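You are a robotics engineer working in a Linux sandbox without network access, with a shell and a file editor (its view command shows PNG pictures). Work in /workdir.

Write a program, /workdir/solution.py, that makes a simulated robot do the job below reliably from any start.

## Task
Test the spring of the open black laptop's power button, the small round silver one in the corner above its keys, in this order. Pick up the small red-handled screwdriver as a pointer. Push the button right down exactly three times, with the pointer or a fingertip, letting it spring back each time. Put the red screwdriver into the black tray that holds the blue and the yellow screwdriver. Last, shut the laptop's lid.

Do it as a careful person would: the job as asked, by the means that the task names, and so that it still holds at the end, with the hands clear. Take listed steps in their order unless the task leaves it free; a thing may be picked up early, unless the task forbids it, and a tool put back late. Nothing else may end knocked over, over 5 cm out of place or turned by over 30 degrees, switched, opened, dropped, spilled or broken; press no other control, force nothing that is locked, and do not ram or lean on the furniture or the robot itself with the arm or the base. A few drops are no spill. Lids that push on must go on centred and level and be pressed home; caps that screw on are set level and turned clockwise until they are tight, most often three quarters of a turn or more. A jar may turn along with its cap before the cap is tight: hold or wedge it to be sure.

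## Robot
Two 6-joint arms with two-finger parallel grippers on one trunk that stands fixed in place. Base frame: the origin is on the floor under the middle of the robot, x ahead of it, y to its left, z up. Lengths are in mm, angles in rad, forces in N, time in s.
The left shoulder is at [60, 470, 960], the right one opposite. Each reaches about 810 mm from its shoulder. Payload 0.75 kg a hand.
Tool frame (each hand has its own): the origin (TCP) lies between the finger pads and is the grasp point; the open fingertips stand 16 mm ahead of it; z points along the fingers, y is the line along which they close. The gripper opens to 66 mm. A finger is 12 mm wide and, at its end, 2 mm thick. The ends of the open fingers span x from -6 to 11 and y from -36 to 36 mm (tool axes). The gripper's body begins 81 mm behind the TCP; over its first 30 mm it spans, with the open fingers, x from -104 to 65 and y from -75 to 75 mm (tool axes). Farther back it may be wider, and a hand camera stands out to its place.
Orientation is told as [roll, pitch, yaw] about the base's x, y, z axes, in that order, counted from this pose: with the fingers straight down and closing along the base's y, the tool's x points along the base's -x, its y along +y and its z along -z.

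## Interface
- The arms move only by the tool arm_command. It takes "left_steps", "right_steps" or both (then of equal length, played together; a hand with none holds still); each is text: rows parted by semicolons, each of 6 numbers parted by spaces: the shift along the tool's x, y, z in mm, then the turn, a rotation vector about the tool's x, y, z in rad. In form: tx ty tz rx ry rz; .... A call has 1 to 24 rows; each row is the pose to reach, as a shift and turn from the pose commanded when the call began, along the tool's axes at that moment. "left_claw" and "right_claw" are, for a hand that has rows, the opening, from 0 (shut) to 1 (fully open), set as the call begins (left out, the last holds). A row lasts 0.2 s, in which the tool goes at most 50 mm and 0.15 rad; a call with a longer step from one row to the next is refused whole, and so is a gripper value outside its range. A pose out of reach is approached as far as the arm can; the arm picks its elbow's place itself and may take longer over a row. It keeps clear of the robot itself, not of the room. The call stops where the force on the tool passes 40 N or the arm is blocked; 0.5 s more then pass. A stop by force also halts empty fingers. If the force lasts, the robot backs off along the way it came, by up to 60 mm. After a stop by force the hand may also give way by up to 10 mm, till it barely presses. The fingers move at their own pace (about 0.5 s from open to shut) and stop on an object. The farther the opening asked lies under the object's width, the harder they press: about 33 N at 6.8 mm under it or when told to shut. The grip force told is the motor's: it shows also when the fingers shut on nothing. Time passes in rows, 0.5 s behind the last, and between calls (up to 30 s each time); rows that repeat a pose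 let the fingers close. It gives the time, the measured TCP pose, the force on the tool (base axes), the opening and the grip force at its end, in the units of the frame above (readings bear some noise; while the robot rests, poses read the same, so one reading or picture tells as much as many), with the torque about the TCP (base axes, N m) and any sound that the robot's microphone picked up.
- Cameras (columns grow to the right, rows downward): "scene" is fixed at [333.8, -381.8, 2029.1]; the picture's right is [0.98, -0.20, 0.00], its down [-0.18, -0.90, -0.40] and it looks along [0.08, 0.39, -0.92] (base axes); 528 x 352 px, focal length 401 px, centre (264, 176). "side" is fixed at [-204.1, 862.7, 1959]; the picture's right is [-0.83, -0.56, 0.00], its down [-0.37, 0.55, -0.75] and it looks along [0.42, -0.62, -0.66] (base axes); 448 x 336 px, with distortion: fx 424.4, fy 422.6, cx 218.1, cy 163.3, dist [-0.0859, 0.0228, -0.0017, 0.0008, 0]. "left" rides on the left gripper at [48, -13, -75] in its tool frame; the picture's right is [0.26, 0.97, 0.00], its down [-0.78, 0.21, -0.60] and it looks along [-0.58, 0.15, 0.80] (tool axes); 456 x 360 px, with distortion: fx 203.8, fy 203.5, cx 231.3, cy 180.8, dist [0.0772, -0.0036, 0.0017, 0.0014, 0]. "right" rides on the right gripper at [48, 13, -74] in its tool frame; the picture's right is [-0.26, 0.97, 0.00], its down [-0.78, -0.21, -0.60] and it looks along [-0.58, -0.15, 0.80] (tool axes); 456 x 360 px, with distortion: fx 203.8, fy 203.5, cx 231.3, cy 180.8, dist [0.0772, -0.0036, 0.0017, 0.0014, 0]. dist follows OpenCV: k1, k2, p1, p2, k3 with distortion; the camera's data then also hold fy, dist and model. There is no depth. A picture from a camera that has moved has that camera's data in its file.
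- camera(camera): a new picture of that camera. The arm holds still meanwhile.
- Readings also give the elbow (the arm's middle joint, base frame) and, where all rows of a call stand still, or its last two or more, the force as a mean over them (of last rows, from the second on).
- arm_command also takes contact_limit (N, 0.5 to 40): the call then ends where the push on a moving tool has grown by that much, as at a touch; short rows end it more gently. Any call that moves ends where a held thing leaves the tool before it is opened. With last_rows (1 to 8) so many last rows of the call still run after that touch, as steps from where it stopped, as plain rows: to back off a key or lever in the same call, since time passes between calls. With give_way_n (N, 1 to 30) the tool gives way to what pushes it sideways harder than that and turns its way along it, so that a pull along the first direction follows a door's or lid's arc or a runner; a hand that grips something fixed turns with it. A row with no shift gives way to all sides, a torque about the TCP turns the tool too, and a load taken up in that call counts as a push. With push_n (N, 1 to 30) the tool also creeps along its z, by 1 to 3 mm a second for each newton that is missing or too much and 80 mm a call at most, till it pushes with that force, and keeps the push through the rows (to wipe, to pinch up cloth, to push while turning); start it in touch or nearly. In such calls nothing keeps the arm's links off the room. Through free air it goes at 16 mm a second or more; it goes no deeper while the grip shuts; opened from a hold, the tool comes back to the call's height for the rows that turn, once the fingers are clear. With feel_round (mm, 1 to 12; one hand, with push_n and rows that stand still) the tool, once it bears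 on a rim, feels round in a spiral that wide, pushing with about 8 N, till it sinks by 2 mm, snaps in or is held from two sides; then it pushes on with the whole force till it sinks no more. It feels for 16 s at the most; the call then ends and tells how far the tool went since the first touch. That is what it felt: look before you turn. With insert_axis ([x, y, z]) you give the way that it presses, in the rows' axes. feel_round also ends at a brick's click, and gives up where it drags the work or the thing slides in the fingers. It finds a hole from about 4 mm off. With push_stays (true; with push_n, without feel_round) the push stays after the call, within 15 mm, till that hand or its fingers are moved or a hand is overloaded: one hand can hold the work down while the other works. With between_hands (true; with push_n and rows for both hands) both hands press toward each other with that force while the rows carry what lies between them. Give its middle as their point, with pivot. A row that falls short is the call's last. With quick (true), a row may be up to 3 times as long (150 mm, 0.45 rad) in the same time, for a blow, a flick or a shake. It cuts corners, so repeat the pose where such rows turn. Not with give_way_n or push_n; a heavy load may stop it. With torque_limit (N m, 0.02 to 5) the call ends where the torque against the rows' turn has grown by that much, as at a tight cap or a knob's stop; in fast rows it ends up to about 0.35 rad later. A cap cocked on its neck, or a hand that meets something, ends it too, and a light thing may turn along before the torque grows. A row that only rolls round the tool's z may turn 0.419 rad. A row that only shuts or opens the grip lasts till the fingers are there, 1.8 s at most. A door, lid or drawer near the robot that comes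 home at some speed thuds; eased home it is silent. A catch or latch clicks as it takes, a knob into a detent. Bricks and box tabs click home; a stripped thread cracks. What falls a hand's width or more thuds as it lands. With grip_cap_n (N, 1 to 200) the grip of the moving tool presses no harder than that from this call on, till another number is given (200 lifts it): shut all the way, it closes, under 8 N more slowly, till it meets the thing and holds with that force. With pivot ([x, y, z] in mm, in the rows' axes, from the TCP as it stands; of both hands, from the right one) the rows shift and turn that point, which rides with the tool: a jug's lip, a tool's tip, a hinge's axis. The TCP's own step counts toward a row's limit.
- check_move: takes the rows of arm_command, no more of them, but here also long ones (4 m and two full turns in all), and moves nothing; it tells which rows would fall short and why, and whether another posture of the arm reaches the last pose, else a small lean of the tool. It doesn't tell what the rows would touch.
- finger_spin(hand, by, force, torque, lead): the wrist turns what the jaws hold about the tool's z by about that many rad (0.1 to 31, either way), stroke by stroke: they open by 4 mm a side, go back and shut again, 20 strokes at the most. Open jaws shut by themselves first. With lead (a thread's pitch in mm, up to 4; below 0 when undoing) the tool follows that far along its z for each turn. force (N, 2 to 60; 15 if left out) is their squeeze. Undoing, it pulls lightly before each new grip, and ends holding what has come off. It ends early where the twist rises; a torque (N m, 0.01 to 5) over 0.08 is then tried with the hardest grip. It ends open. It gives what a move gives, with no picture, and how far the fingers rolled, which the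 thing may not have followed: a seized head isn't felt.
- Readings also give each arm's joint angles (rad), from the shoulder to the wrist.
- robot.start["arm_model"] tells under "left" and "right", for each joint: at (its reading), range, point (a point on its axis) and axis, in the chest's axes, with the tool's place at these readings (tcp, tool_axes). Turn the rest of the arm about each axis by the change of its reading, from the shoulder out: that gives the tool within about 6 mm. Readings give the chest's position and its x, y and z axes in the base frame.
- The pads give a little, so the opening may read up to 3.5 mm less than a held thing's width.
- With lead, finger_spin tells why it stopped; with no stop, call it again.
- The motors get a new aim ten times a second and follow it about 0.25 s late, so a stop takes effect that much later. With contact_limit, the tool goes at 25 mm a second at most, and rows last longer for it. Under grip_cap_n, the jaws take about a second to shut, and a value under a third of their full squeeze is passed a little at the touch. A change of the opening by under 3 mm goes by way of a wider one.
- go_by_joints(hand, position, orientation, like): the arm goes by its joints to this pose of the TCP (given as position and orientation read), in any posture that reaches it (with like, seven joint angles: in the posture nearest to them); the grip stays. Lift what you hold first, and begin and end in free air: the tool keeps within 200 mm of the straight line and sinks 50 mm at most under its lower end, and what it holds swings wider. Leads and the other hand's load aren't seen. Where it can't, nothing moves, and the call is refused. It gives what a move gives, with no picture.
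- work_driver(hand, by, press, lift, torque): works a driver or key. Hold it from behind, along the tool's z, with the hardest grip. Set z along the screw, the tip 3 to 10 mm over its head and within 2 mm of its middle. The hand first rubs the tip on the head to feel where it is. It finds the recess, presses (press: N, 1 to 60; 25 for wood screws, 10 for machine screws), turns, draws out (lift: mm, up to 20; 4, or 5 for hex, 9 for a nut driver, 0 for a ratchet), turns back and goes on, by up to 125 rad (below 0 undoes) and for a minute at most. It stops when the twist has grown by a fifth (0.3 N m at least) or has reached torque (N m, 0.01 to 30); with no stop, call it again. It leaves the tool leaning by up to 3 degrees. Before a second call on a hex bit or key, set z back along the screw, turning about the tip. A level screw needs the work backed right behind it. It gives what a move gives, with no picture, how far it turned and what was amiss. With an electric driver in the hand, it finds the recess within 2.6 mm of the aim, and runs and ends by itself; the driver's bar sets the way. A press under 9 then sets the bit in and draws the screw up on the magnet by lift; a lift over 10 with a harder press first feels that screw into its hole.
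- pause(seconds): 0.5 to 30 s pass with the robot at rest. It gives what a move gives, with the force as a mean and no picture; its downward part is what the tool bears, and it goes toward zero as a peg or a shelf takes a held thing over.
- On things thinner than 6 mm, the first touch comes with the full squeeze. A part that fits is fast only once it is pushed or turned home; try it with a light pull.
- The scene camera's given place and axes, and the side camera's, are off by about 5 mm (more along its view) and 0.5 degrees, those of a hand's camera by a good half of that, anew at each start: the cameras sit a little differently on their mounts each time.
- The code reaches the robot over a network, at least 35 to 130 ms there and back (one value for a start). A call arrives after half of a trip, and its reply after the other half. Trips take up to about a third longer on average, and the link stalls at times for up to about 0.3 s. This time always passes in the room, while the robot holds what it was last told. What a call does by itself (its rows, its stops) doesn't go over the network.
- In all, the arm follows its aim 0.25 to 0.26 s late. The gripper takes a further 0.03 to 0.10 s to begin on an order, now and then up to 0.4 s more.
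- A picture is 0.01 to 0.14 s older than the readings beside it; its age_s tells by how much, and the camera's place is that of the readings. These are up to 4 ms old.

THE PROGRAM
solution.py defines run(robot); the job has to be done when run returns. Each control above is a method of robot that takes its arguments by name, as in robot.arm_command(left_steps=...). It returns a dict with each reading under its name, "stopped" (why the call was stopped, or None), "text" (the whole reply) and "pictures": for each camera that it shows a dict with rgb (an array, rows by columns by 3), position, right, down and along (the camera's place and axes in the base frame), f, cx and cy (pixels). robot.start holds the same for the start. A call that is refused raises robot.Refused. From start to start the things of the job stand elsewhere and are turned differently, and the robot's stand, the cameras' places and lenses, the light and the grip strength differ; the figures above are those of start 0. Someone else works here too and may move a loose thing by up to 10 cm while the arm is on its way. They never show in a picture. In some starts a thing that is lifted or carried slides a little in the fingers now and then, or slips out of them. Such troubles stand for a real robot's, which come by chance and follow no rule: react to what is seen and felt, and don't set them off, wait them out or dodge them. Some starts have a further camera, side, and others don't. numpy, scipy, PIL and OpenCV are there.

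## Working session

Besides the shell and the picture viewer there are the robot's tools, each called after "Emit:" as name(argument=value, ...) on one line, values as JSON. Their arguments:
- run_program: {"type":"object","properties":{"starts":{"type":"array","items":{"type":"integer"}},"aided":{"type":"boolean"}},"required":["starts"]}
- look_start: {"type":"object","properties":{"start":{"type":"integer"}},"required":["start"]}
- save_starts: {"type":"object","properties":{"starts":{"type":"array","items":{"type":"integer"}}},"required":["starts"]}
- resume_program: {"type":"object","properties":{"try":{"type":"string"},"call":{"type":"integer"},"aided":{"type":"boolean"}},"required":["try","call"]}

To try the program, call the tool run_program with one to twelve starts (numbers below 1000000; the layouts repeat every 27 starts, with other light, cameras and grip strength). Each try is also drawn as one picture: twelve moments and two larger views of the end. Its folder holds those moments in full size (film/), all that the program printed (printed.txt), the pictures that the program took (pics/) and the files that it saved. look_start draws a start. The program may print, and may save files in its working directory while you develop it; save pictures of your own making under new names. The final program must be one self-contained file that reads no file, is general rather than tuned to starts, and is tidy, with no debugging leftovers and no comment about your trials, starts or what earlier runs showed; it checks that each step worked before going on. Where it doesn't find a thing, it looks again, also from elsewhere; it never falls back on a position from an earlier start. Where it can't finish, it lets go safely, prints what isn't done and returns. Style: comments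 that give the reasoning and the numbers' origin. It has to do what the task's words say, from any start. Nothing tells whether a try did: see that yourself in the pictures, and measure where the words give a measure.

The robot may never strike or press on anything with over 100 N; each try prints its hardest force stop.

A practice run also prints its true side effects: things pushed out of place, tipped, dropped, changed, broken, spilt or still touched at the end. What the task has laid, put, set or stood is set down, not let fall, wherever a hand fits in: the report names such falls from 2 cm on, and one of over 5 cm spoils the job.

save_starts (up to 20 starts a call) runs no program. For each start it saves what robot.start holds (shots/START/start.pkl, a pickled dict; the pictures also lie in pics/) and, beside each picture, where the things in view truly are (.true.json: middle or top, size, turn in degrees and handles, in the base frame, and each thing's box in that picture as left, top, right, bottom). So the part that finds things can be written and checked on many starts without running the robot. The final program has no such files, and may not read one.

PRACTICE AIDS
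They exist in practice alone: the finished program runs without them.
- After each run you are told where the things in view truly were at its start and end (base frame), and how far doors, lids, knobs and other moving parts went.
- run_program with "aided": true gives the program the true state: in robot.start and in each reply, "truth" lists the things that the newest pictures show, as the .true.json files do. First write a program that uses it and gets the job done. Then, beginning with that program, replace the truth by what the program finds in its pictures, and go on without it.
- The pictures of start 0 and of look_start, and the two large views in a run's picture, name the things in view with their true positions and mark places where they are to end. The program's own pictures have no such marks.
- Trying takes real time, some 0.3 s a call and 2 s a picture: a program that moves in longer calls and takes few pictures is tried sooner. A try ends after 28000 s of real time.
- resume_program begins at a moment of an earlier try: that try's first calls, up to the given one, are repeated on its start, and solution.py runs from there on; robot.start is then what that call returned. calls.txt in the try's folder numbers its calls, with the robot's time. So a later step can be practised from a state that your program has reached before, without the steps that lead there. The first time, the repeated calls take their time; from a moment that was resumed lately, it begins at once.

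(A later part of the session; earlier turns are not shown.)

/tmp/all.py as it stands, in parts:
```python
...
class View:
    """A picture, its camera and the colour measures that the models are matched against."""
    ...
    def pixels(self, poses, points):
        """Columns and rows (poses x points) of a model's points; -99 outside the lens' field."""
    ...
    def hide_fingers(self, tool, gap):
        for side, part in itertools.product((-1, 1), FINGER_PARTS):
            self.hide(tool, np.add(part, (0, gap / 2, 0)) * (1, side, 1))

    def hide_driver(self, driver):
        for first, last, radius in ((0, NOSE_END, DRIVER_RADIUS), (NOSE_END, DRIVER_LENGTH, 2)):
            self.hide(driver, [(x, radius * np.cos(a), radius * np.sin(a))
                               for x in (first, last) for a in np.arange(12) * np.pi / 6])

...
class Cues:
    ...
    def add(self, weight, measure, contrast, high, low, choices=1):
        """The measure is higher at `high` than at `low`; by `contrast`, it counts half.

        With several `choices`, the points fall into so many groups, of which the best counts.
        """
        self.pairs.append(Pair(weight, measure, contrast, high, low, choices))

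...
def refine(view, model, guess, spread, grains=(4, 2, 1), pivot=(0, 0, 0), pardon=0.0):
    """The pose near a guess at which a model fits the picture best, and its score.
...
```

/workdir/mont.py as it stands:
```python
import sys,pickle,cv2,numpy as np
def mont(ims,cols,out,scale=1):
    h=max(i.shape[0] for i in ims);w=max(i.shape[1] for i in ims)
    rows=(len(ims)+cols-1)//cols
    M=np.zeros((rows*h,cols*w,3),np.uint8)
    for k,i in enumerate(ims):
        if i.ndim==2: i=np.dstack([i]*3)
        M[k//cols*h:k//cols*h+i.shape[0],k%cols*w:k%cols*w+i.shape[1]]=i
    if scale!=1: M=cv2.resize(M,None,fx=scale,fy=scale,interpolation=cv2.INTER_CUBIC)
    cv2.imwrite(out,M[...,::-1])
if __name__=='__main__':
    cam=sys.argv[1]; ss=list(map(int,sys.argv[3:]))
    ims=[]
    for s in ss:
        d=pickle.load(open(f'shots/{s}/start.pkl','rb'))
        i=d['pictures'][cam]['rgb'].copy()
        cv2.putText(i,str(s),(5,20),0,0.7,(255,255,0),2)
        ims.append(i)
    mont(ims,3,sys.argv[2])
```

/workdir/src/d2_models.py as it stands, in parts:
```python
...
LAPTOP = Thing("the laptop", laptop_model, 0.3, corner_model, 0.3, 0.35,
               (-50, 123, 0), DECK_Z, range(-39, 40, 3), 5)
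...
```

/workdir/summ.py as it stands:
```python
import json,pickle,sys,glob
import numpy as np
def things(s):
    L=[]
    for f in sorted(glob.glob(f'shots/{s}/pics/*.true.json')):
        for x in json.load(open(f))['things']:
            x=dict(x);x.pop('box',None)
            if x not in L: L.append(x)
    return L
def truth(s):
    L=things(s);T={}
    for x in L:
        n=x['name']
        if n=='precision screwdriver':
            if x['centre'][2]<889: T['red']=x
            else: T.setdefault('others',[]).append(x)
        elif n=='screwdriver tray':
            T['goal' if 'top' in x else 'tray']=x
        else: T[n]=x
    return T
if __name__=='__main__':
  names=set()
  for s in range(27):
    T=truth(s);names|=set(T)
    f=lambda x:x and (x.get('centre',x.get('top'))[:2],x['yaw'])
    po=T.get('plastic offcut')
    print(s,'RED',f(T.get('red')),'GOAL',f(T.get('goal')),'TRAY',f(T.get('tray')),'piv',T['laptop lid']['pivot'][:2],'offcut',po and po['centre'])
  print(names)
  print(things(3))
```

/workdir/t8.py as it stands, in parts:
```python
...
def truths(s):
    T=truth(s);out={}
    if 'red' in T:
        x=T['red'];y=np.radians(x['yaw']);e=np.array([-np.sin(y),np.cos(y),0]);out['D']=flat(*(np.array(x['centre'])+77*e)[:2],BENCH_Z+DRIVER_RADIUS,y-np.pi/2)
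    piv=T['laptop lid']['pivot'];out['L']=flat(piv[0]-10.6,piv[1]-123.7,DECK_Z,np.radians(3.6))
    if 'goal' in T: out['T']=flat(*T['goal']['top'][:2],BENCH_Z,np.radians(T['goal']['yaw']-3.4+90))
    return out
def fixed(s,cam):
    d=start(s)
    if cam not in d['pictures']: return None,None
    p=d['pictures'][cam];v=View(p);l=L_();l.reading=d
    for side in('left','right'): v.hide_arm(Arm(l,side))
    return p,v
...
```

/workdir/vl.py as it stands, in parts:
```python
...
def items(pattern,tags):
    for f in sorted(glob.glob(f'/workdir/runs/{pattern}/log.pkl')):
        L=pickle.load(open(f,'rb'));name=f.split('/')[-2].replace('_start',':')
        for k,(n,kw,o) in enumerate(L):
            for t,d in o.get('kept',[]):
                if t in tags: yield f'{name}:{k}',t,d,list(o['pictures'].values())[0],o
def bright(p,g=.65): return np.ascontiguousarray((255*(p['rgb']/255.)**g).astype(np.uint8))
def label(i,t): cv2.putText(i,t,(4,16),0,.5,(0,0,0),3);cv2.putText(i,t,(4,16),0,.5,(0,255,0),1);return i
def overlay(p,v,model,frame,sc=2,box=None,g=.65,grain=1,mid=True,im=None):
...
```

```bash
cd /workdir && sed -n 1,345p src/e_job.py
```

```text
# ----------------------------------------------------------------------------
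# The job
# ----------------------------------------------------------------------------
# The grip lies on the black part of the handle: near enough to the cap for a stiff
# pointer, far enough for the hand to clear the deck.
GRIP_STATION = 35.0
# Openings for the 12.6 mm handle: a roomy one, and one for tight places.
WIDE_GAP, NARROW_GAP = 30.0, 21.0
# The hand camera's place in the tool frame, and the middle of its free view: over the open
# fingers, or past the shut ones and the screwdriver.
CAMERA = np.array([48.0, 13.0, -74.0])
OPEN_SIGHT, HOLDING_SIGHT = unit([-0.33, -0.1, 1.0]), unit([-0.3, 0.28, 1.0])
# How far the screwdriver may have shifted in the fingers (mm and degrees, as in refine):
# it mostly just slides and swings a little.
SHIFTS_IN_HAND = ((2, 0.3, 0.3, 0.01, 3, 0.3), (5, 2, 3, 0.01, 4, 2), (15, 2, 3, 0.01, 20, 2))
PRESSES = 3

# fit: whether the grip will do for the job, or only for fetching the screwdriver.
Grip = namedtuple("Grip", "tool gap fit")
# belief: above 1, the thing is taken to be there.
Sighting = namedtuple("Sighting", "frame belief")


class Job:
    def __init__(self, robot):
        self.link = Link(robot)
        self.right, self.left = Arm(self.link, "right"), Arm(self.link, "left")
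        self.fixed_cameras = [name for name in ("scene", "side") if name in robot.start["pictures"]]
        # The things' frames as last seen; the screwdriver's is where it last lay.
        self.laptop = self.tray = self.driver = None
        self.lid_angle = LID_OPEN
        # The screwdriver's frame in the tool frame, and its place across the tray.
        self.held = self.lane = None
        self.presses, self.stowed, self.shut = 0, False, False

    # -- getting about --------------------------------------------------------
    def clearance(self, tool, gap, held=None):
        """The least distance from the hand, and what it holds, to the things round it."""
        points = apply(tool, hand_outline(gap))
        if held is not None:
            points = np.vstack([points, apply(tool @ held, driver_outline())])
        lowest, headroom = points[:, 2].min(), LAMP_Z - points[:, 2].max()
        if self.laptop is None:
            # Till the laptop is found, its lid may stand anywhere.
            return min(headroom, lowest - DECK_Z - LID_LENGTH)
        return min(headroom, lowest - BENCH_Z + 20, laptop_distance(points, self.laptop, self.lid_angle),
                   np.inf if self.tray is None else tray_distance(points, self.tray))

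    def travel(self, arm, goal, gap=None):
        """Go to a tool pose by the shortest of a few routes that keeps 30 mm off things."""
        held = self.held if arm.holding else None
        width = max(arm.gap, gap or 0)

        def stopovers(tool):
            poses = [shifted(tool, up * UP + back * arm.inward(tool))
                     for up, back in ((40, 0), (90, 0), (40, 100), (110, 100), (180, 160))]
            return [[]] + [[arm.solve(p)] for p in poses if arm.reaches(p)]

        def lacking(route):
            tools = [arm.forward(a + share * (b - a)) for a, b in zip(route, route[1:])
                     for share in np.linspace(0, 1, 4 + int(5 * np.abs(b - a).max()))]
            places = np.array([tool[:3, 3] for tool in tools])
            clear = np.array([self.clearance(tool, width, held) for tool in tools])
            way = np.r_[0, np.cumsum(np.linalg.norm(np.diff(places, axis=0), axis=1))]
            # Near either end no more can be asked than the end itself has.
            wanted = np.minimum(30, np.minimum(clear[0] + way / 5, clear[-1] + (way[-1] - way) / 5))
            # Should the screwdriver slip, it is to land on the bench, not in front of it.
            astray = 0 if held is None else places[[0, -1], 0].min() - places[:, 0].min()
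            return (wanted - clear).max() + astray / 20 + way[-1] / 100 + len(route) / 2

        for _ in range(3):
            route = min(([arm.joints] + first + last + [arm.solve(goal)]
                         for first in stopovers(arm.tool) for last in stopovers(goal)), key=lacking)
            note("travel", arm.side, len(route), lacking(route), goal[:3, 3])  #dev
            if arm.follow([q for a, b in zip(route, route[1:]) for q in arm.sweep(a, b)], gap):
                return
        raise Setback(f"the {arm.side} arm is held up on its way")

    def draw_back(self, arm, distance=60):
        """Take the hand off what it is working on, back along its fingers."""
        arm.lift(8)
        goals = [arm.within_reach(backed(arm.tool, way)) for way in range(distance, 0, -20)]
        arm.move(next((goal for goal in goals if arm.leeway(goal, arm.joints).min() > 0), arm.tool))

    def park(self, arm):
        self.travel(arm, pose(arm.shoulder + (250, 0, 150), FINGERS_DOWN))

    # -- seeing ---------------------------------------------------------------
    def picture(self, camera):
        reply = self.link.call("camera", camera=camera)
        return View(reply["pictures"][camera], on_hand=camera not in self.fixed_cameras)

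    def overviews(self):
        """New pictures from the fixed cameras, without the arms."""
        views = [self.picture(camera) for camera in self.fixed_cameras]
        for view, arm in itertools.product(views, (self.left, self.right)):
            view.hide_arm(arm)
        return views

    def look(self):
        """A new picture from the right hand, without the fingers and what they hold."""
        arm, view = self.right, self.picture("right")
        if arm.holding:
            self.see_held(view)
            view.hide_driver(arm.tool @ self.held)
        view.hide_fingers(arm.tool, arm.gap)
        return view

    def see_held(self, view, shifts=SHIFTS_IN_HAND):
        """Measure how the screwdriver lies in the fingers.

        Its distance from the camera shows only faintly, above all in shadow, so a large
        shift is believed only if it fits clearly better than a small one.
        """
        tool, pivot = self.right.tool, apply(inverse(self.held), (0, 0, 5))
        fits = [refine(view, held_model, tool @ self.held, shift, pivot=pivot) for shift in shifts]
        frame, score = fits[np.argmax([fit[1] - 0.04 * rank for rank, fit in enumerate(fits)])]
        keep("held", held=self.held, tool=tool, gap=self.right.gap, found=frame, score=score)  #dev
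        note("   held", score, apply(inverse(tool), frame[:3, 3]), 57.3 * (inverse(tool) @ frame)[1:3, 0], np.round([100 * f[1] for f in fits]))  #dev
        if score < 0.33:
            raise Setback("the red screwdriver does not lie in the fingers as it should")
        self.held = inverse(tool) @ frame

    def look_at(self, point, distances=(330, 390, 460, 560)):
        """A picture of a point from the right hand, from the first distance that has room."""
        arm = self.right
        gap, held, way = (None, self.held, HOLDING_SIGHT) if arm.holding else (FULL_GAP, None, OPEN_SIGHT)
        bearing = np.arctan2(point[1] - arm.shoulder[1], point[0] - arm.shoulder[0])
        for distance, dip, veer in itertools.product(distances, (75, 60, 45), (0, -25, 25)):
            axes = pointer_axes(bearing + np.radians(veer), np.radians(dip), 0)
            tool = pose(point - axes @ (CAMERA + distance * way), axes)
            if arm.reaches(tool) and self.clearance(tool, gap or arm.gap, held) > 45:
                note("look_at", point, distance, dip, veer)  #dev
                self.travel(arm, tool, gap)
                break
        return self.look()

    def sight(self, thing, views, earlier=None):
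        """A thing's likeliest place in these pictures: near an earlier sighting, or anywhere."""
        guess, reach = (pose(WORK_MIDDLE - thing.middle), 550) if earlier is None else (earlier.frame, 150)
        frame, score = max((search(view, thing, guess, reach) for view in views), key=lambda fit: fit[1])
        frame, belief = flat(*frame[:2, 3], thing.height, heading(frame)), score / thing.enough
        # Two fits that agree bear each other out, though either falls a little short alone.
        apart = np.linalg.norm((apply(frame, thing.middle) - apply(guess, thing.middle))[:2])
        if earlier is not None and apart < 60 and abs(np.sin(heading(frame) - heading(guess))) < 0.2:
            belief += max(0, min(earlier.belief, 1) - 0.8)
        note("sight", thing.name, score, belief, "hand" if views[0].on_hand else "fixed", frame[:3, 3], 57.3 * heading(frame))  #dev
        keep("find", thing=thing.name, found=frame, score=score)  #dev
        return Sighting(frame, belief)

    def find(self, thing, last_seen=None):
        """Where a thing is. Failing the fixed cameras, the right hand looks round for it."""
        def closer(hint):
            return self.sight(thing, [self.look_at(apply(hint.frame, thing.middle))], hint)

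        def outlooks():
            for point in LOOKOUTS:
                # The fixed cameras are asked each time, for the arm may have been in their way.
                yield self.overviews()
                yield [self.look_at(np.array(point), distances=(460, 380, 560))]

        def sightings():
            if last_seen is not None:
                yield self.sight(thing, self.overviews(), Sighting(last_seen, 1))
                yield closer(Sighting(last_seen, 1))
            for views in outlooks():
                likeliest = self.sight(thing, views)
                yield likeliest
                if likeliest.belief > 0.7:
                    yield closer(likeliest)

        for sighting in sightings():
            if sighting.belief > 1:
                return sighting.frame
        raise Trouble(f"{thing.name} is nowhere to be seen")

    def locate(self, view, thing, guess, spread):
        """A thing's frame as the right hand sees it close by, or None if it isn't there.

        The hand is turned by some degrees against its reading, so the frame seems turned
        about the hand by as much. Its pose relative to the fingers is right all the same.
        """
        pivot = apply(inverse(guess), self.right.tool[:3, 3])
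        frame, score = refine(view, thing.detail, guess, (spread, spread, 5, 3, 3, 3), (4, 2, 1), pivot, thing.pardon)
        # Someone may have moved it since the last look; along an edge, that hardly spoils the fit.
        moved = refine(view, thing.detail, guess, (35, 35, 5, 3, 3, 6), (12, 6, 3, 1), pivot, thing.pardon)
        if moved[1] > score + 0.02:
            note("   wide fit", score, moved[1])  #dev
            frame, score = moved
        keep("locate", thing=thing.name, guess=guess, found=frame, score=score, spread=spread, tool=self.right.tool, gap=self.right.gap, held=self.held if self.right.holding else None)  #dev
        note("   locate", thing.name, score, frame[:3, 3], 57.3 * Rotation.from_matrix(frame[:3, :3]).as_rotvec())  #dev
        return frame if score > thing.plain else None

    def home_in(self, stages, plan, see):
        """Approach by stages, looking anew at each: the hand's errors shrink with the distance.

        stages: (distance, tolerance) in mm. plan(distance) gives a stage's tool pose and
        opening. see(view, distance) updates what the plan rests on, and is False if the
        thing is gone. Returns whether the hand has arrived.
        """
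        arm = self.right

        def off(goal):
            # Measured at both ends of the handle; the height matters least.
            ends = [(35, 0, 0), (-40, 0, 0)]
            return np.linalg.norm((apply(goal, ends) - apply(arm.tool, ends)) * (1, 1, 0.4), axis=1).max()

        for distance, tolerance in stages:
            goal, gap = plan(distance)
            for _ in range(6):
                goal = arm.within_reach(goal)
                if off(goal) > 80 or np.abs(arm.solve(goal) - arm.joints).max() > 0.5:
                    self.travel(arm, goal, gap)
                elif off(goal) > tolerance or goal[2, 3] < arm.tool[2, 3] - 10 or gap and abs(gap - arm.gap) > 2:
                    arm.move(goal, step=10, gap=gap)
                note("homing", distance, state(arm, goal))  #dev
                if not see(self.look(), distance):
                    return False
                goal, gap = plan(distance)
                note("   off", off(arm.within_reach(goal)))  #dev
                if off(arm.within_reach(goal)) <= tolerance:
                    break
                # Close to things, the hand makes no wide move.
                if distance < 80 and off(goal) > 35:
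                    return False
            else:
                return False
        return True

    # -- picking up and laying down -------------------------------------------
    def plan_grip(self):
        """The best grip on the screwdriver where it lies.

        A grip for the job stands nearly upright on the handle. Where that is out of reach
        or has no room, any slanted grip serves to fetch the screwdriver to a better place.
        """
        arm, plans = self.right, []
        upright = itertools.product([GRIP_STATION], (0, 5, -5, 10), (0, 6, -6, 12, -12), (0, 12, -12))
        slanted = itertools.product((20, 45, 75), range(-36, 37, 9), range(-27, 28, 9),
                                    (0, 20, -20, 35, -35, 180, 160, -160, 145, -145))
        for fit, choices in ((True, upright), (False, slanted)):
            for station, pitch, roll, skew in choices:
                tool = self.driver @ grip_frame(station, *np.radians([pitch, roll, skew]))
                if not (arm.reaches(tool) and arm.reaches(backed(tool, 30))):
                    continue
                askew = min(abs(skew), 180 - abs(skew))
                for gap in (WIDE_GAP, NARROW_GAP) if askew < 15 else [WIDE_GAP]:
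                    # Raised a little, for what the screwdriver lies on is no obstacle.
                    clear = self.clearance(shifted(tool, 6 * UP), gap)
                    # Of like grips the one nearest to the hand's present attitude wins.
                    cost = (abs(pitch) / (1 if fit else 3) + abs(roll) + askew / 2 + 2 * (WIDE_GAP - gap)
                            + 5 * max(0, 6 - clear) + 10 * angle_between(tool, arm.tool))
                    if clear > 1 or not fit:
                        plans.append((cost, Grip(tool, gap, fit)))
                        plans[-1] += ((station, pitch, roll, skew, gap, clear),)  #dev
            if plans:
                note("   grip", fit, min(plans, key=lambda plan: plan[0])[2])  #dev
                return min(plans, key=lambda plan: plan[0])[1]
        raise Trouble("the red screwdriver is out of reach")

    def grasp(self):
        """Home in on the screwdriver and shut the fingers on it. Whether the grip is for the job."""
        arm, grip = self.right, self.plan_grip()

        def plan(distance):
            # From afar the open fingers leave the camera a freer view.
            return backed(grip.tool, distance), FULL_GAP if distance > 60 else grip.gap

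        def see(view, distance):
            nonlocal grip
            driver = self.locate(view, DRIVER, self.driver, 4 + 0.1 * distance)
            if driver is None:
                driver, score = search(view, DRIVER, self.driver)
                note("   search", score, driver[:3, 3])  #dev
                if score < DRIVER.enough:
                    return False
            self.driver = levelled(driver, DRIVER.middle)
            if distance > 60 and tray_distance(apply(driver, driver_outline()), self.tray) < 60:
                self.see_tray(view, distance)
            grip = self.plan_grip()
            return True

        if not self.home_in(((100, 20), (30, 8), (12, 3)), plan, see):
            self.draw_back(arm)
            return False
        arm.move(backed(grip.tool, 5), step=5)
        # The fingers shut while they bear lightly on the bench, so that they take the handle
        # below its middle.
        arm.touch_down(25)
        note("down", state(arm, grip.tool))  #dev
        arm.ease()
        arm.set_gap(0)
        note("shut", state(arm, grip.tool))  #dev
        if not 9 < arm.gap < 15:
            self.let_go(grip.gap)
            return False
        # The shutting fingers have squared the screwdriver up between their pads.
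        x, _, z = apply(inverse(arm.tool), self.driver[:3, 3])
        along = unit(self.driver[:3, 0] @ arm.tool[:3, :3] * (1, 0, 1))
        self.held = pose((x, 0, z), np.column_stack([along, Y_AXIS, np.cross(along, Y_AXIS)]))
        arm.holding = True
        return grip.fit

    def let_go(self, gap):
        """Open the fingers where they are and draw them straight up."""
        arm = self.right
        arm.holding = False
        arm.ease()
        arm.set_gap(gap)
        arm.lift(12)
        arm.move(arm.within_reach(shifted(arm.tool, 55 * UP)))

    def fetch(self):
        """Carry the screwdriver just above the bench to where an upright grip has reach and room."""
        arm = self.right
        arm.lift(6)
        start, choices = arm.tool, []
        for way, veer in itertools.product(range(30, 260, 15), np.radians(range(-180, 180, 15))):
            shift = way * turn(z=veer) @ arm.inward(start)
            if not arm.reaches(shifted(start, shift)):
                continue
            on_the_way = min(self.clearance(shifted(start, share * shift), arm.gap, self.held)
                             for share in np.arange(25, way, 15) / way)
            ends = apply(shifted(self.driver, shift), driver_outline())
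            room = min(tray_distance(ends, self.tray), laptop_distance(ends, self.laptop))
            short = arm.stretch(shifted(self.driver, shift) @ grip_frame(GRIP_STATION)) - REACH
            # A short way that doesn't lead toward the bench's edge is the safest.
            choices.append((2 * max(0, short + 30) + 3 * max(0, 50 - room) + 10 * max(0, 10 - on_the_way)
                            + way / 5 + max(0, -shift[0]) / 10, shift))
        if not choices:
            raise Trouble("the red screwdriver cannot be fetched to a better place")
        shift = min(choices, key=lambda choice: choice[0])[1]
        note("fetch", shift, min(choices, key=lambda choice: choice[0])[0])  #dev
        arm.move(shifted(start, shift), step=10)
        arm.touch_down(30)
        self.driver = shifted(self.driver, shift)
        self.let_go(WIDE_GAP)

    def pick_up(self):
        arm = self.right
        for _ in range(8):
            self.driver = self.find(DRIVER, self.driver)
            if laptop_distance(apply(self.driver, [DRIVER.middle]), self.laptop) < 0:
```

```bash
cd /workdir && sed -n 345,700p src/e_job.py
```

```text
            if laptop_distance(apply(self.driver, [DRIVER.middle]), self.laptop) < 0:
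                self.driver = shifted(self.driver, (DECK_Z - BENCH_Z) * UP)
            if self.grasp():
                arm.lift(15)
                self.see_held(self.picture("right"), SHIFTS_IN_HAND[1:])
                return
            if arm.holding:
                self.fetch()
        raise Trouble("the red screwdriver could not be picked up")

    def plan_laying(self, place):
        """The tool pose that lays the screwdriver down along a place's x, its middle on the origin.

        It may point either way, and lies as level and is held as upright as the reach allows.
        """
        arm, half, plans = self.right, DRIVER_LENGTH / 2, []
        for yaw, pitch, roll in itertools.product((0, 180), range(-20, 21, 4), range(-20, 21, 10)):
            a, b, c = np.radians([yaw, pitch, roll])
            lain = pose((0, 0, half * abs(np.sin(b))), turn(z=a) @ turn(y=b) @ turn(x=c))
            tool = place @ lain @ pose((-half, 0, 0)) @ inverse(self.held)
            if arm.reaches(tool) and arm.reaches(shifted(tool, 55 * UP)):
                clear = self.clearance(shifted(tool, 6 * UP), NARROW_GAP)
                cost = 3 * abs(pitch) + abs(roll) + 3 * max(0, 12 - clear) + 10 * angle_between(tool, arm.tool)
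                plans.append((cost, tool))
                plans[-1] += ((yaw, pitch, roll, clear),)  #dev
        if not plans:
            raise Trouble("the place for the red screwdriver is out of reach")
        note("   laying", min(plans, key=lambda plan: plan[0])[2])  #dev
        return min(plans, key=lambda plan: plan[0])[1]

    def lower(self, tool):
        """From just above this tool pose, lower the screwdriver till it bears."""
        arm = self.right
        arm.move(shifted(tool, 7 * UP), step=5)
        arm.touch_down(30)
        note("down", state(arm, tool))  #dev

    def put_back(self):
        """Lay the screwdriver down where it was picked up."""
        tool = self.plan_laying(self.driver @ pose((DRIVER_LENGTH / 2, 0, 0)))
        self.travel(self.right, shifted(tool, 55 * UP))
        self.lower(tool)
        self.let_go(NARROW_GAP)

    # -- the button -----------------------------------------------------------
    def plan_pointer(self, laptop, loyalty=0.0):
        """Tool axes, in the laptop's frame, for pressing with the screwdriver's cap.

        The button lies 16 mm from the lid, so the hand comes in aslant from the front
        right. `loyalty` is the weight given to staying near the arm's present posture.
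        """
        arm, plans = self.right, []
        for azimuth, dip, roll in itertools.product(range(40, 86, 3), range(25, 41, 3), range(-50, 1, 5)):
            axes = pointer_axes(*np.radians([azimuth, dip, roll]))
            tool = pointing(laptop[:3, :3] @ axes, self.held, apply(laptop, BUTTON_TOP * UP))
            vantage = backed(shifted(tool, 10 * UP), 110)
            joints = arm.solve(vantage)
            tools = vantage, shifted(tool, 15 * UP), shifted(tool, -15 * UP)
            if not all(arm.reaches(t, joints) for t in tools):
                continue
            room = self.pointer_room(tool, laptop)
            lean = np.degrees(np.arccos((tool @ self.held)[2, 0]))
            leeway = np.min([arm.leeway(t, joints)[3:] for t in tools], axis=0)
            # Room counts most. An upright pointer leaves the keys in sight, steep fingers
            # show the camera more of the deck, and the wrist needs leeway for corrections.
            cost = (2.5 * max(0, 10 - room) + 0.7 * max(0, 13 - room) + 0.25 * lean - 0.15 * dip
                    + np.maximum(0, (0.4, 0.15, 0.3) - leeway) @ (15, 20, 15)
                    + loyalty * np.abs(joints - arm.joints).max())
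            plans.append((cost, axes))
            plans[-1] += ((azimuth, dip, roll, room),)  #dev
        if not plans:
            raise Trouble("the button is out of reach")
        note("pointer", min(plans, key=lambda plan: plan[0])[2])  #dev
        return min(plans, key=lambda plan: plan[0])[1]

    def pointer_room(self, tool, laptop):
        """The clearance of all but the screwdriver's cap.

        The screwdriver truly lies midway between the fingers. Where it seems not to, the
        camera sits askew on its mount, and the hand is shifted by as much against what it sees.
        """
        hand = apply(tool, hand_outline(self.right.gap) + self.held[1, 3] * Y_AXIS)
        shaft = apply(tool @ self.held, driver_outline(25))
        return min(laptop_distance(hand, laptop), tray_distance(hand, self.tray),
                   laptop_distance(shaft, laptop) - 5)

    def press(self, height):
        """One stroke on the button from `height` mm above it. Whether it clicked.

        The button gives way at about 1 N, and from 3 N on the screwdriver begins to swing in
        the fingers. A stroke that ends near 1 N leaves the button hovering, and it may click
        twice. So the stroke runs on without a halt to 3.5 N, of which friction takes up to 1.5.
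        """
        arm, before = self.right, self.link.clicks
        arm.stroke(arm.held_up() - height - 3.5 / arm.stiffness, step=8)
        note("   stroke", arm.tool[:3, 3], arm.held_up() * arm.stiffness, self.link.clicks)  #dev
        for _ in range(2):
            # No click and little push: the button lies lower than it seemed to.
            if self.link.clicks == before and arm.held_up() * arm.stiffness < 2.2:
                arm.stroke(arm.held_up() - 4 / arm.stiffness, step=8)
                note("   stroke", arm.tool[:3, 3], arm.held_up() * arm.stiffness, self.link.clicks)  #dev
        return self.link.clicks > before

    def work_button(self):
        """Bring the cap over the button and press till the count is full, or it is lost from sight."""
        arm, seen = self.right, self.laptop
        axes = self.plan_pointer(seen)
        # The cap aims a little short of the button's middle, away from the lid.
        aim = np.array([-0.5, -0.7])

        def plan(distance):
            # Right over the button the hand only shifts, it no longer turns.
            attitude = seen[:3, :3] @ axes if distance else arm.tool[:3, :3]
            # From 10 mm up, the button shows midway between the cap and the picture's edge.
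            target = apply(seen, (*aim, BUTTON_TOP + 10))
            return backed(pointing(attitude, self.held, target), distance), None

        def see(view, distance):
            nonlocal seen
            laptop = self.locate(view, LAPTOP, seen, 3 + 0.08 * distance)
            if laptop is not None:
                seen, self.laptop = laptop, levelled(laptop)
                note("   cap", cap(arm.tool))  #dev
            return laptop is not None

        def cap(tool):
            return apply(inverse(seen), cap_lowest(tool @ self.held))

        def landing():
            """Where the cap bears on the deck: the camera is surer of its bearing than its distance."""
            eye, point = apply(inverse(seen) @ arm.tool, CAMERA), cap(arm.tool)
            return eye + (point - eye) * (eye[2] - BUTTON_TOP / 2) / (eye[2] - point[2])

        if not self.home_in([(110, 30)], plan, see):
            return
        axes = self.plan_pointer(seen, loyalty=3.0)
        stages = [(90, 15), (50, 9), (20, 5), (0, 2.5)]
        for _ in range(PRESSES + 2):
            if self.presses >= PRESSES or not self.home_in(stages, plan, see):
                return
            stages, above = stages[-1:], arm.tool
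            height = cap(above)[2] - BUTTON_TOP
            if self.pointer_room(shifted(above, -height * UP), seen) < 2:
                raise Setback("the pointer has no room beside the lid")
            before = self.link.clicks
            try:
                if not self.press(height) and see(self.look(), 0):
                    aim = np.clip(cap(above) - landing(), -7, 7)[:2]
                    note("missed", landing(), aim)  #dev
                note("pressed", self.link.clicks, cap(arm.tool))  #dev
                # Left slowly, the button chatters and is pressed again.
                arm.lift(12, step=60)
                note("lifted", self.link.clicks, cap(arm.tool))  #dev
            finally:
                self.presses += self.link.clicks - before

    def test_button(self):
        for _ in range(4):
            self.laptop = self.find(LAPTOP, self.laptop)
            self.work_button()
            self.draw_back(self.right, 100)
            if self.presses >= PRESSES:
                return
        raise Trouble("the button does not click")

    # -- the tray -------------------------------------------------------------
    def inspect_tray(self):
        """A picture of the whole tray from the empty right hand, and the tray's frame in it."""
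        for _ in range(3):
            view = self.look_at(apply(self.tray, TRAY.middle))
            tray, score = search(view, TRAY, self.tray)
            note("inspect", score, tray[:3, 3])  #dev
            keep("inspect", found=tray, score=score)  #dev
            # Where the tray is known to stand, a poorer fit will do.
            if score > 0.8 * TRAY.enough:
                self.tray = flat(*tray[:2, 3], BENCH_Z, heading(tray))
                return view, tray
            self.tray = self.find(TRAY, self.tray)
        raise Trouble("the hand's camera does not show the tray")

    def see_tray(self, view, distance):
        tray = self.locate(view, TRAY, self.tray, 4 + 0.08 * distance)
        if tray is not None:
            self.tray = levelled(tray, (0, 0, TRAY_HEIGHT / 2))
        return tray is not None

    def inside(self, driver, tray):
        """Whether a screwdriver lies between a tray's walls, with neither end up on the rim."""
        ends = apply(inverse(tray) @ driver, driver_outline()[[0, -1]])
        note("inside", ends[0], ends[1])  #dev
        return bool(np.all(np.abs(ends[:, :2]) < TRAY_HALF + 3) and np.all(ends[:, 2] < TRAY_HEIGHT - 4))

    def stow(self):
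        """Lay the screwdriver into the tray's free lane. Whether it is then seen to lie there."""
        arm = self.right

        def plan(height):
            place = self.tray @ pose((0, self.lane, TRAY_FLOOR + DRIVER_RADIUS))
            return shifted(self.plan_laying(place), height * UP), None

        for _ in range(4):
            # At 55 mm the screwdriver is still above the rim; it has 12 mm to spare at each end.
            if self.home_in(((100, 20), (55, 5), (20, 5)), plan, self.see_tray):
                self.lower(plan(0)[0])
                self.see_tray(self.look(), 0)
                if self.inside(arm.tool @ self.held, self.tray):
                    break
            self.draw_back(arm)
            self.tray = self.find(TRAY, self.tray)
        else:
            raise Trouble("the red screwdriver does not go into the tray")
        self.driver = levelled(arm.tool @ self.held, DRIVER.middle)
        in_tray = inverse(self.tray) @ self.driver
        self.let_go(NARROW_GAP)
        view, tray = self.inspect_tray()
        driver, score = refine(view, DRIVER.detail, tray @ in_tray, (8, 12, 2, 0.01, 1, 5), pivot=DRIVER.middle)
        note("stowed", score)  #dev
        keep("stowed", found=driver, score=score, tray=tray)  #dev
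        return score > DRIVER.plain and self.inside(driver, tray)

    # -- the lid --------------------------------------------------------------
    def hook(self, angle, overlap=40):
        """The left hand's pose for pushing the lid at this angle (degrees) by its left edge.

        The laptop is light and may overhang the bench. So the fingers pull near the lid's
        top, where it takes the least force, and end between the hinge and the laptop's
        middle, where pressing cannot tip it.
        """
        radius = np.interp(angle, (10, 55), (80, 185))
        dip = np.radians(np.interp(angle, (10, 80), (50, 25)))
        lid = lid_frame(self.laptop, np.radians(angle))
        tip = apply(lid, (-radius, DECK_Y[1] - overlap, LID_BACK + 4))
        return backed(pose(tip, self.laptop[:3, :3] @ pointer_axes(-np.pi / 2, dip, 0)), FINGERTIP)

    def see_keys(self):
        """Whether the fixed cameras show the laptop's keys. If so, its frame is renewed."""
        laptop, belief = self.sight(LAPTOP, self.overviews(), Sighting(self.laptop, 1))
        if belief > 1:
            self.laptop, self.lid_angle = laptop, LID_OPEN
        return belief > 1

    def shut_lid(self):
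        """Push the lid down from behind. Whether it then feels and looks shut."""
        arm = self.left
        for _ in range(3):
            beside = self.hook(104, -50)
            self.travel(arm, beside, gap=0)
            # The fixed cameras differ by up to 25 mm; beyond that, the laptop has been moved.
            if not self.see_keys() or np.linalg.norm((self.hook(104, -50) - beside)[:3, 3]) < 25:
                break
        arm.move(self.hook(104))
        note("behind", state(arm, self.hook(104)))  #dev
        # The last degrees go slowly, to ease the lid home.
        angles = np.r_[np.arange(103, 16, -1.0), np.arange(16, -9, -0.35)]
        arm.follow([arm.solve(self.hook(angle)) for angle in angles], touching=True)
        bears = arm.touch_down(25, firm=13, step=3)
        note("closed", bears, state(arm, self.hook(0)))  #dev
        down = bears and abs(arm.tool[2, 3] - self.hook(0)[2, 3]) < 14
        self.draw_back(arm, 120)
        self.lid_angle = 0 if down else LID_OPEN
        self.park(arm)
        self.shut = not self.see_keys() and down
        return self.shut

    # -- all of it ------------------------------------------------------------
    def persist(self, arm, step, tries, complaint):
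        """Repeat a step till it succeeds, drawing its hand back after any setback."""
        for _ in range(tries):
            try:
                if step():
                    return
            except Setback as setback:
                note("SETBACK", setback, arm.holding, arm.tool[:3, 3])  #dev
                complaint = str(setback)
                self.draw_back(arm)
        raise Trouble(complaint)

    def survey(self):
        self.laptop = self.find(LAPTOP, self.laptop)
        self.tray = self.find(TRAY, self.tray)
        self.driver = self.find(DRIVER, self.driver)
        self.lane = free_lane(*self.inspect_tray())
        return True

    def use_driver(self):
        """From a fresh grip on the screwdriver, do whatever is left to do with it."""
        if self.right.holding:
            self.put_back()
        self.pick_up()
        if self.presses < PRESSES:
            self.test_button()
        self.stowed = self.stow()
        return self.stowed

    def make_way(self):
        """Find the laptop once more, and take the right hand out of its lid's way."""
        self.park(self.right)
        if not self.see_keys():
            self.laptop = self.find(LAPTOP, self.laptop)
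            self.park(self.right)
        return True

    def run(self):
        self.persist(self.right, self.survey, 3, "the bench cannot be surveyed")
        self.persist(self.right, self.use_driver, 8, "the red screwdriver does not stay in the tray")
        self.persist(self.right, self.make_way, 3, "the right hand cannot make way")
        self.persist(self.left, self.shut_lid, 3, "the lid does not shut")

    def withdraw(self, refused):
        """Lay down what is held and take both hands away, as far as that can be done."""
        mishaps = contextlib.suppress(Trouble, refused)
        for arm in (self.right, self.left):
            with mishaps:
                self.draw_back(arm)
            with mishaps:
                if arm.holding:
                    self.put_back()
            with mishaps:
                self.park(arm)

    def report(self):
        undone = [what for what, done in (
            (f"{PRESSES} presses of the button ({self.presses} were heard)", self.presses == PRESSES),
            ("the red screwdriver into the tray", self.stowed),
            ("shutting the lid", self.shut)) if not done]
        print("Not done: " + "; ".join(undone) if undone else "All done.")


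def run(robot):
    robot = Spy(robot)  #dev
    job = Job(robot)
    robot.job = job  #dev
    try:
        job.run()
    except (Trouble, robot.Refused) as trouble:
        print("Stopped:", trouble)
        job.withdraw(robot.Refused)
    except Exception:  #dev
        traceback.print_exc(file=__import__("sys").stdout)  #dev
    job.report()
    pickle.dump(LOG, open("log.pkl", "wb"))  #dev
```

```bash
cd /workdir && cat vl.py t8.py t19.py t23.py sm.sh ed.py mkresume.py lv.py geo.py; ls runs; ls shots | wc -l
```

```text
import glob,pickle,sys,time
def src(*names): return ''.join(open(f'/workdir/src/{f}.py').read() for f in names)
exec(src('a_head','b_arm','c_room','d_view','d2_models'))
def note(*a): pass
from mont import mont
np.set_printoptions(precision=2,suppress=True,linewidth=200)
def load(run): return pickle.load(open(glob.glob(f'/workdir/runs/{run}/log.pkl')[0],'rb'))
def items(pattern,tags):
    for f in sorted(glob.glob(f'/workdir/runs/{pattern}/log.pkl')):
        L=pickle.load(open(f,'rb'));name=f.split('/')[-2].replace('_start',':')
        for k,(n,kw,o) in enumerate(L):
            for t,d in o.get('kept',[]):
                if t in tags: yield f'{name}:{k}',t,d,list(o['pictures'].values())[0],o
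def bright(p,g=.65): return np.ascontiguousarray((255*(p['rgb']/255.)**g).astype(np.uint8))
def label(i,t): cv2.putText(i,t,(4,16),0,.5,(0,0,0),3);cv2.putText(i,t,(4,16),0,.5,(0,255,0),1);return i
def overlay(p,v,model,frame,sc=2,box=None,g=.65,grain=1,mid=True,im=None):
    if im is None:
        im=bright(p,g); im[v.hidden>0]//=2
        im=cv2.resize(im,None,fx=sc,fy=sc,interpolation=cv2.INTER_CUBIC)
    c=Cues(v,model,frame,grain)
    for w,m,k,hi,lo,_ in c.pairs:
        near=np.linalg.norm(hi-lo,axis=1).mean()<2.2*c.step*np.linalg.norm(hi-c.eye,axis=1).mean() and mid
        for pts,col in ([((hi+lo)/2,(0,255,0))] if near else [(hi,(255,0,255)),(lo,(0,200,255))]):
            u,w_=v.pixels(frame[None],pts)
            for a,b in zip(u[0],w_[0]):
                if a!=-99: cv2.circle(im,(int(((a+.5)*sc-.5)*8),int(((b+.5)*sc-.5)*8)),8,col,-1,cv2.LINE_AA,3)
    if box is not None: im=np.ascontiguousarray(im[int(box[1]*sc):int(box[3]*sc),int(box[0]*sc):int(box[2]*sc)])
    return im
def dpose(a,b):
    d=inverse(a)@b; return np.r_[d[:3,3],np.degrees(Rotation.from_matrix(d[:3,:3]).as_rotvec())]
from vl import *
from summ import truth
from geo import start
import vl
class L_: pass
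def truths(s):
    T=truth(s);out={}
    if 'red' in T:
        x=T['red'];y=np.radians(x['yaw']);e=np.array([-np.sin(y),np.cos(y),0]);out['D']=flat(*(np.array(x['centre'])+77*e)[:2],BENCH_Z+DRIVER_RADIUS,y-np.pi/2)
    piv=T['laptop lid']['pivot'];out['L']=flat(piv[0]-10.6,piv[1]-123.7,DECK_Z,np.radians(3.6))
    if 'goal' in T: out['T']=flat(*T['goal']['top'][:2],BENCH_Z,np.radians(T['goal']['yaw']-3.4+90))
    return out
def fixed(s,cam):
    d=start(s)
    if cam not in d['pictures']: return None,None
    p=d['pictures'][cam];v=View(p);l=L_();l.reading=d
    for side in('left','right'): v.hide_arm(Arm(l,side))
    return p,v
if __name__=='__main__':
  key=sys.argv[1];thing=dict(D=DRIVER,T=TRAY,L=LAPTOP)[key];ims=[]
  for s in eval(sys.argv[2]):
    line=''
    for cam in('scene','side'):
        p,v=fixed(s,cam)
        if p is None: continue
        t0=time.time();f,sc=search(v,thing,WORK_AREA);t=time.time()-t0;g=truths(s).get(key)
        if g is None or f is None: line+=f' {cam} {sc:.2f} no truth';continue
        if key=='T' and (inverse(g)@f)[0,0]<0: f=f@pose(axes=turn(z=np.pi))
        e=dpose(g,f);bad=np.linalg.norm(e[:2])>25 or abs(e[5])>8
        line+=f" | {cam} {sc:.2f} {'BAD' if bad else '   '} {e[[0,1,2,5]].round().astype(int)} {Cues(v,thing.model,f,1).parts(f[None])[:,0] if bad or len(sys.argv)>3 else ''}"
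        if bad: ims.append(label(overlay(p,v,thing.model,f,1.2),f'{s} {cam}'))
    print(s,line,'%.1fs'%t,flush=True)
  if ims: mont(ims[:12],3,f'v/{key}.png')
from vl import *
exec(src('e_job'))
def keep(*a,**k): pass
from t8 import truths
from geo import start
class R_: pass
def job(s):
    r=R_(); r.start=start(s); j=Job(r); T=truths(s); j.laptop,j.tray,j.driver=T['L'],T.get('T'),T.get('D'); return j
if __name__=='__main__':
  def note(*a):
    global last; last=a
  seen=set()
  for s in range(27):
    j=job(s)
    if j.tray is None: continue
    key=tuple(np.round(np.r_[j.laptop[:2,3],j.tray[:2,3]]))
    if key in seen: continue
    seen.add(key); j.link.reading['right_finger_gap']=12; line=''
    for sw in (0,7):
        j.held=pose((35,0,9-.6*sw),turn(y=np.radians(sw))@np.diag([-1.,1,-1]))
        t0=time.time(); axes=j.plan_pointer(j.laptop)
        tool=pointing(j.laptop[:3,:3]@axes,j.held,apply(j.laptop,BUTTON_TOP*UP))
        q0,q1=j.right.solve(tool),j.right.solve(backed(shifted(tool,10*UP),110))
        line+=' | %s lean %.0f q5 %.2f %.2f q6 %.2f %.2f'%(np.round(last[1]).astype(int),np.degrees(np.arccos((tool@j.held)[2,0])),q0[4],q1[4],q0[5],q1[5])
    print(s,np.array(key).astype(int),line)
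from t8 import *
import sys
cam=sys.argv[1]
res={}
for s in eval(sys.argv[2]):
    p,v=fixed(s,cam); T=truths(s); line=''
    for key,thing in (('L',LAPTOP),('T',TRAY),('D',DRIVER)):
        t0=time.time(); f,sc=search(v,thing,pose(WORK_MIDDLE-thing.middle),550); g=T.get(key,truths(s%27).get(key))
        if key=='T' and (inverse(g)@f)[0,0]<0: f=f@pose(axes=turn(z=np.pi))
        e=dpose(g,f);bad=np.linalg.norm(e[:2])>28 or abs(e[5])>10
        line+=f" | {key} {sc:.2f}{'*' if sc<thing.enough else ' '}{'BAD' if bad else '   '} {e[[0,1,5]].round().astype(int)}"
        res[s,key]=(f,sc,bad)
    print(s,s%27,line,flush=True)
pickle.dump(res,open(f'/workdir/v/t23_{cam}.pkl','wb'))
#!/bin/bash
# short account of runs: sm.sh '025*'
cd /workdir; export OMP_NUM_THREADS=1 OPENBLAS_NUM_THREADS=1
for r in runs/$1; do echo -n "${r#runs/} side:$(ls $r/pics | grep -c side) "; grep -E "missed|SETBACK|wide|fetch|search|reach|pointer \(|grip False|21.00 [0-9.-]*\)|look_at|heard: [^c]|click, " $r/notes.txt | sed -E 's/ +/ /g; s/the red screwdriver has //' | awk '/look_at/{n++; if(n<=2) next} /pointer/{p=$0; next} {printf "%s; ", substr($0,1,70)} END{print p}'; done
python - "$1" <<'P'
import sys,glob,re,numpy as np
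for tag in ('held','locate the laptop','locate the red screwdriver','locate the tray','stowed','inspect','sight the laptop','sight the tray','sight the red screwdriver'):
    v=[]
    for f in glob.glob(f'/workdir/runs/{sys.argv[1]}/notes.txt'):
        v+=[(float(m),f.split('/')[-2][9:]) for m in re.findall(r'\] +'+tag+r' (-?[\d.]+)',open(f).read())]
    v.sort(); 
    if tag=='sight the laptop': print('  shut max',[x for x in v if x[0]<.3][-1:],end=''); v=[x for x in v if x[0]>=.3]
    print('  '+tag,len(v),' '.join('%.2f@%s'%x for x in v[:4]))
P
def sub(f,a,b):
    f='/workdir/src/'+f+'.py'; s=open(f).read(); assert s.count(a)==1,(f,a,s.count(a)); open(f,'w').write(s.replace(a,b))
# usage: mkresume.py RUN CALL script.py : solution.py = dev build + restored job + script
import sys,pickle,glob,subprocess,numpy as np
run,call,script=sys.argv[1],int(sys.argv[2]),sys.argv[3]
L=pickle.load(open(f'/workdir/runs/{run}/log.pkl','rb'))
snap=L[call][2]['snap']; reading={}
for n,kw,o in L[:call+1]: reading.update({k:v for k,v in o.items() if k not in('pictures','kept','snap','truth','text')})
cams=list(L[0][2]['pictures'])
subprocess.run('./build.sh',shell=True,check=True)
np.set_printoptions(precision=8,threshold=99999)
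with open('/workdir/solution.py','a') as f:
    f.write('\narray=np.array\nSNAP=%r\nREADING=%r\nCAMS=%r\n'%(snap,reading,cams))
    f.write('''
np.set_printoptions(precision=1, suppress=True, linewidth=200)
def restored(robot):
    for k,v in READING.items(): robot.start.setdefault(k,v)
    robot=Spy(robot); job=Job(robot); robot.job=job
    job.fixed_cameras=[c for c in ("scene","side") if c in CAMS]
    for k,v in SNAP.items():
        if k!="arms": setattr(job,k,v)
    for a in (job.left,job.right): a.aim,a.bias,a.holding=SNAP["arms"][a.side]
    return job
''')
    f.write(open(script).read())
import pickle,sys,cv2,numpy as np
from mont import mont
def load(run):
    import glob
    return pickle.load(open(glob.glob(f'/workdir/runs/{run}*/log.pkl')[0],'rb'))
if __name__=='__main__':
    L=load(sys.argv[1]); cols=int(sys.argv[2]); sc=float(sys.argv[3]); ks=list(map(int,sys.argv[4:]))
    ims=[]
    for k,(n,kw,o) in enumerate(L):
        if k==0 or (ks and k not in ks): continue
        for p in o['pictures'].values():
            i=cv2.resize(p['rgb'],None,fx=sc,fy=sc,interpolation=cv2.INTER_CUBIC)
            i=(255*(i/255.)**0.75).astype(np.uint8)
            cv2.putText(i,str(k),(5,20),0,0.7,(0,255,0),2); ims.append(i)
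    mont(ims,cols,'/workdir/v/z.png')
import numpy as np,cv2,pickle
def K(p): return np.array([[p['f'],0,p['cx']],[0,p.get('fy',p['f']),p['cy']],[0,0,1.]])
def D(p): return np.array(p.get('dist',[0,0,0,0,0]),float)
def Rc(p): return np.array([p['right'],p['down'],p['along']],float).T
def ray(p,uv):
    n=cv2.undistortPoints(np.array(uv,float).reshape(-1,1,2),K(p),D(p)).reshape(-1,2)
    d=np.c_[n,np.ones(len(n))]@Rc(p).T
    return d/np.linalg.norm(d,axis=1)[:,None]
def tri(obs):
    A=np.zeros((3,3));b=np.zeros(3)
    for p,uv in obs:
        d=ray(p,uv)[0];M=np.eye(3)-np.outer(d,d);A+=M;b+=M@np.array(p['position'])
    return np.linalg.solve(A,b)
def plane(p,uv,z):
    d=ray(p,uv);o=np.array(p['position'])
    return o+d*((z-o[2])/d[:,2])[:,None]
def start(s): return pickle.load(open(f'/workdir/shots/{s}/start.pkl','rb'))
003_start0
004_start9
005_start36
006_start36
007_start1
007_start41
008_start10
008_start14
009_start9
010_start10
010_start9
011_start10
011_start9
012_start0
012_start12
012_start19
012_start20
012_start22
012_start26
012_start4
012_start5
013_start5
014_start4
015_start19
015_start5
016_start0
016_start2
016_start5
016_start9
017_start5
018_start0
018_start16
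018_start26
018_start3
018_start5
018_start9
019_start26
020_start0
020_start16
020_start6
020_start7
020_start8
020_start9
021_start0
021_start12
021_start2
021_start7
022_start0
023_start0
023_start2
023_start7
023_start9
024_start42
024_start44
024_start45
024_start48
024_start50
024_start51
024_start52
024_start65
024_start67
024_start69
025_start54
025_start56
025_start57
025_start58
025_start60
025_start62
025_start64
025_start66
025_start68
025_start73
025_start74
025_start76
028_start209
028_start212
028_start215
028_start226
028_start227
028_start76
029_start211
029_start212
029_start217
029_start219
029_start220
029_start222
029_start223
029_start66
80
```

```bash
cd /workdir && export OMP_NUM_THREADS=1 OPENBLAS_NUM_THREADS=1 && ls shots | tr '\n' ' ' && cat > t27.py <<'E'
from t8 import *
ims=[]
for s in (217,223,212,50,69,222):
    for cam in ('scene','side'):
        try: p,v=fixed(s,cam)
        except Exception as e: print(s,e); continue
        g=truths(s)['L']
        f,sc=refine(v,laptop_model,g,(4,4,1.5,.5,.5,2),(2,1),LAPTOP.middle)
        u,w=v.pixels(f[None],[LAPTOP.middle]); u,w=int(u[0,0]),int(w[0,0])
        box=(max(0,u-70),max(0,w-65),max(0,u-70)+140,max(0,w-65)+110)
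        im=bright(p); im=cv2.resize(im[box[1]:box[3],box[0]:box[2]],None,fx=3.4,fy=3.4,interpolation=cv2.INTER_CUBIC)
        ims.append(label(im,f'{s} {cam} {sc:.2f}'))
mont(ims[:12],4,'v/z.png')
E
python t27.py
```

```text
0 1 10 11 12 13 14 15 16 17 18 19 2 20 200 201 202 203 204 205 206 207 208 209 21 210 211 212 213 214 215 216 217 218 219 22 220 221 222 223 224 225 226 227 228 229 23 230 231 232 233 234 235 236 237 238 239 24 25 26 27 28 29 3 30 31 32 33 34 35 36 37 38 39 4 5 6 7 8 9 50 [Errno 2] No such file or directory: '/workdir/shots/50/start.pkl'
50 [Errno 2] No such file or directory: '/workdir/shots/50/start.pkl'
69 [Errno 2] No such file or directory: '/workdir/shots/69/start.pkl'
69 [Errno 2] No such file or directory: '/workdir/shots/69/start.pkl'
```

View /workdir/v/z.png

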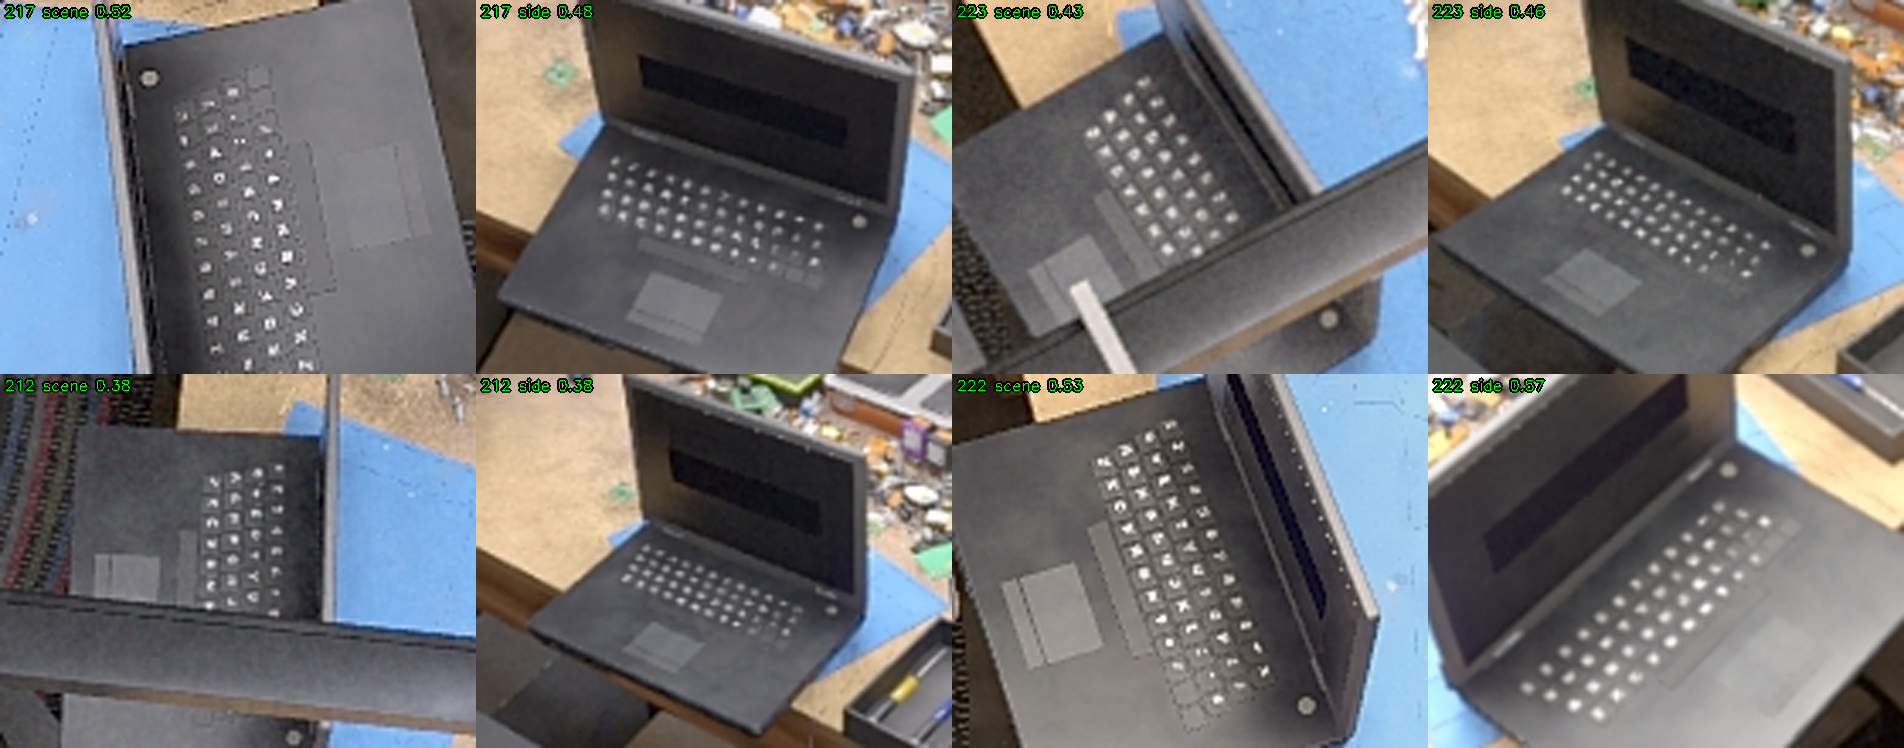

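```bash
cd /workdir && export OMP_NUM_THREADS=1 OPENBLAS_NUM_THREADS=1 && cat > t28.py <<'E'
from vl import *
ims=[];seen=set()
for name,t,d,p,o in items('02[89]*',['locate']):
    if d['thing']!='the laptop' or name.rsplit(':',1)[0] in seen: continue
    seen.add(name.rsplit(':',1)[0])
    v=View(p,True); v.hide_driver(d['tool']@d['held']); v.hide_fingers(d['tool'],d['gap'])
    ims.append(label(overlay(p,v,corner_model,d['found'],1.05),f"{name} {d['score']:.2f}"))
mont(ims[-12:],4,'v/z.png')
E
python t28.py
```

```text
(no output)
```

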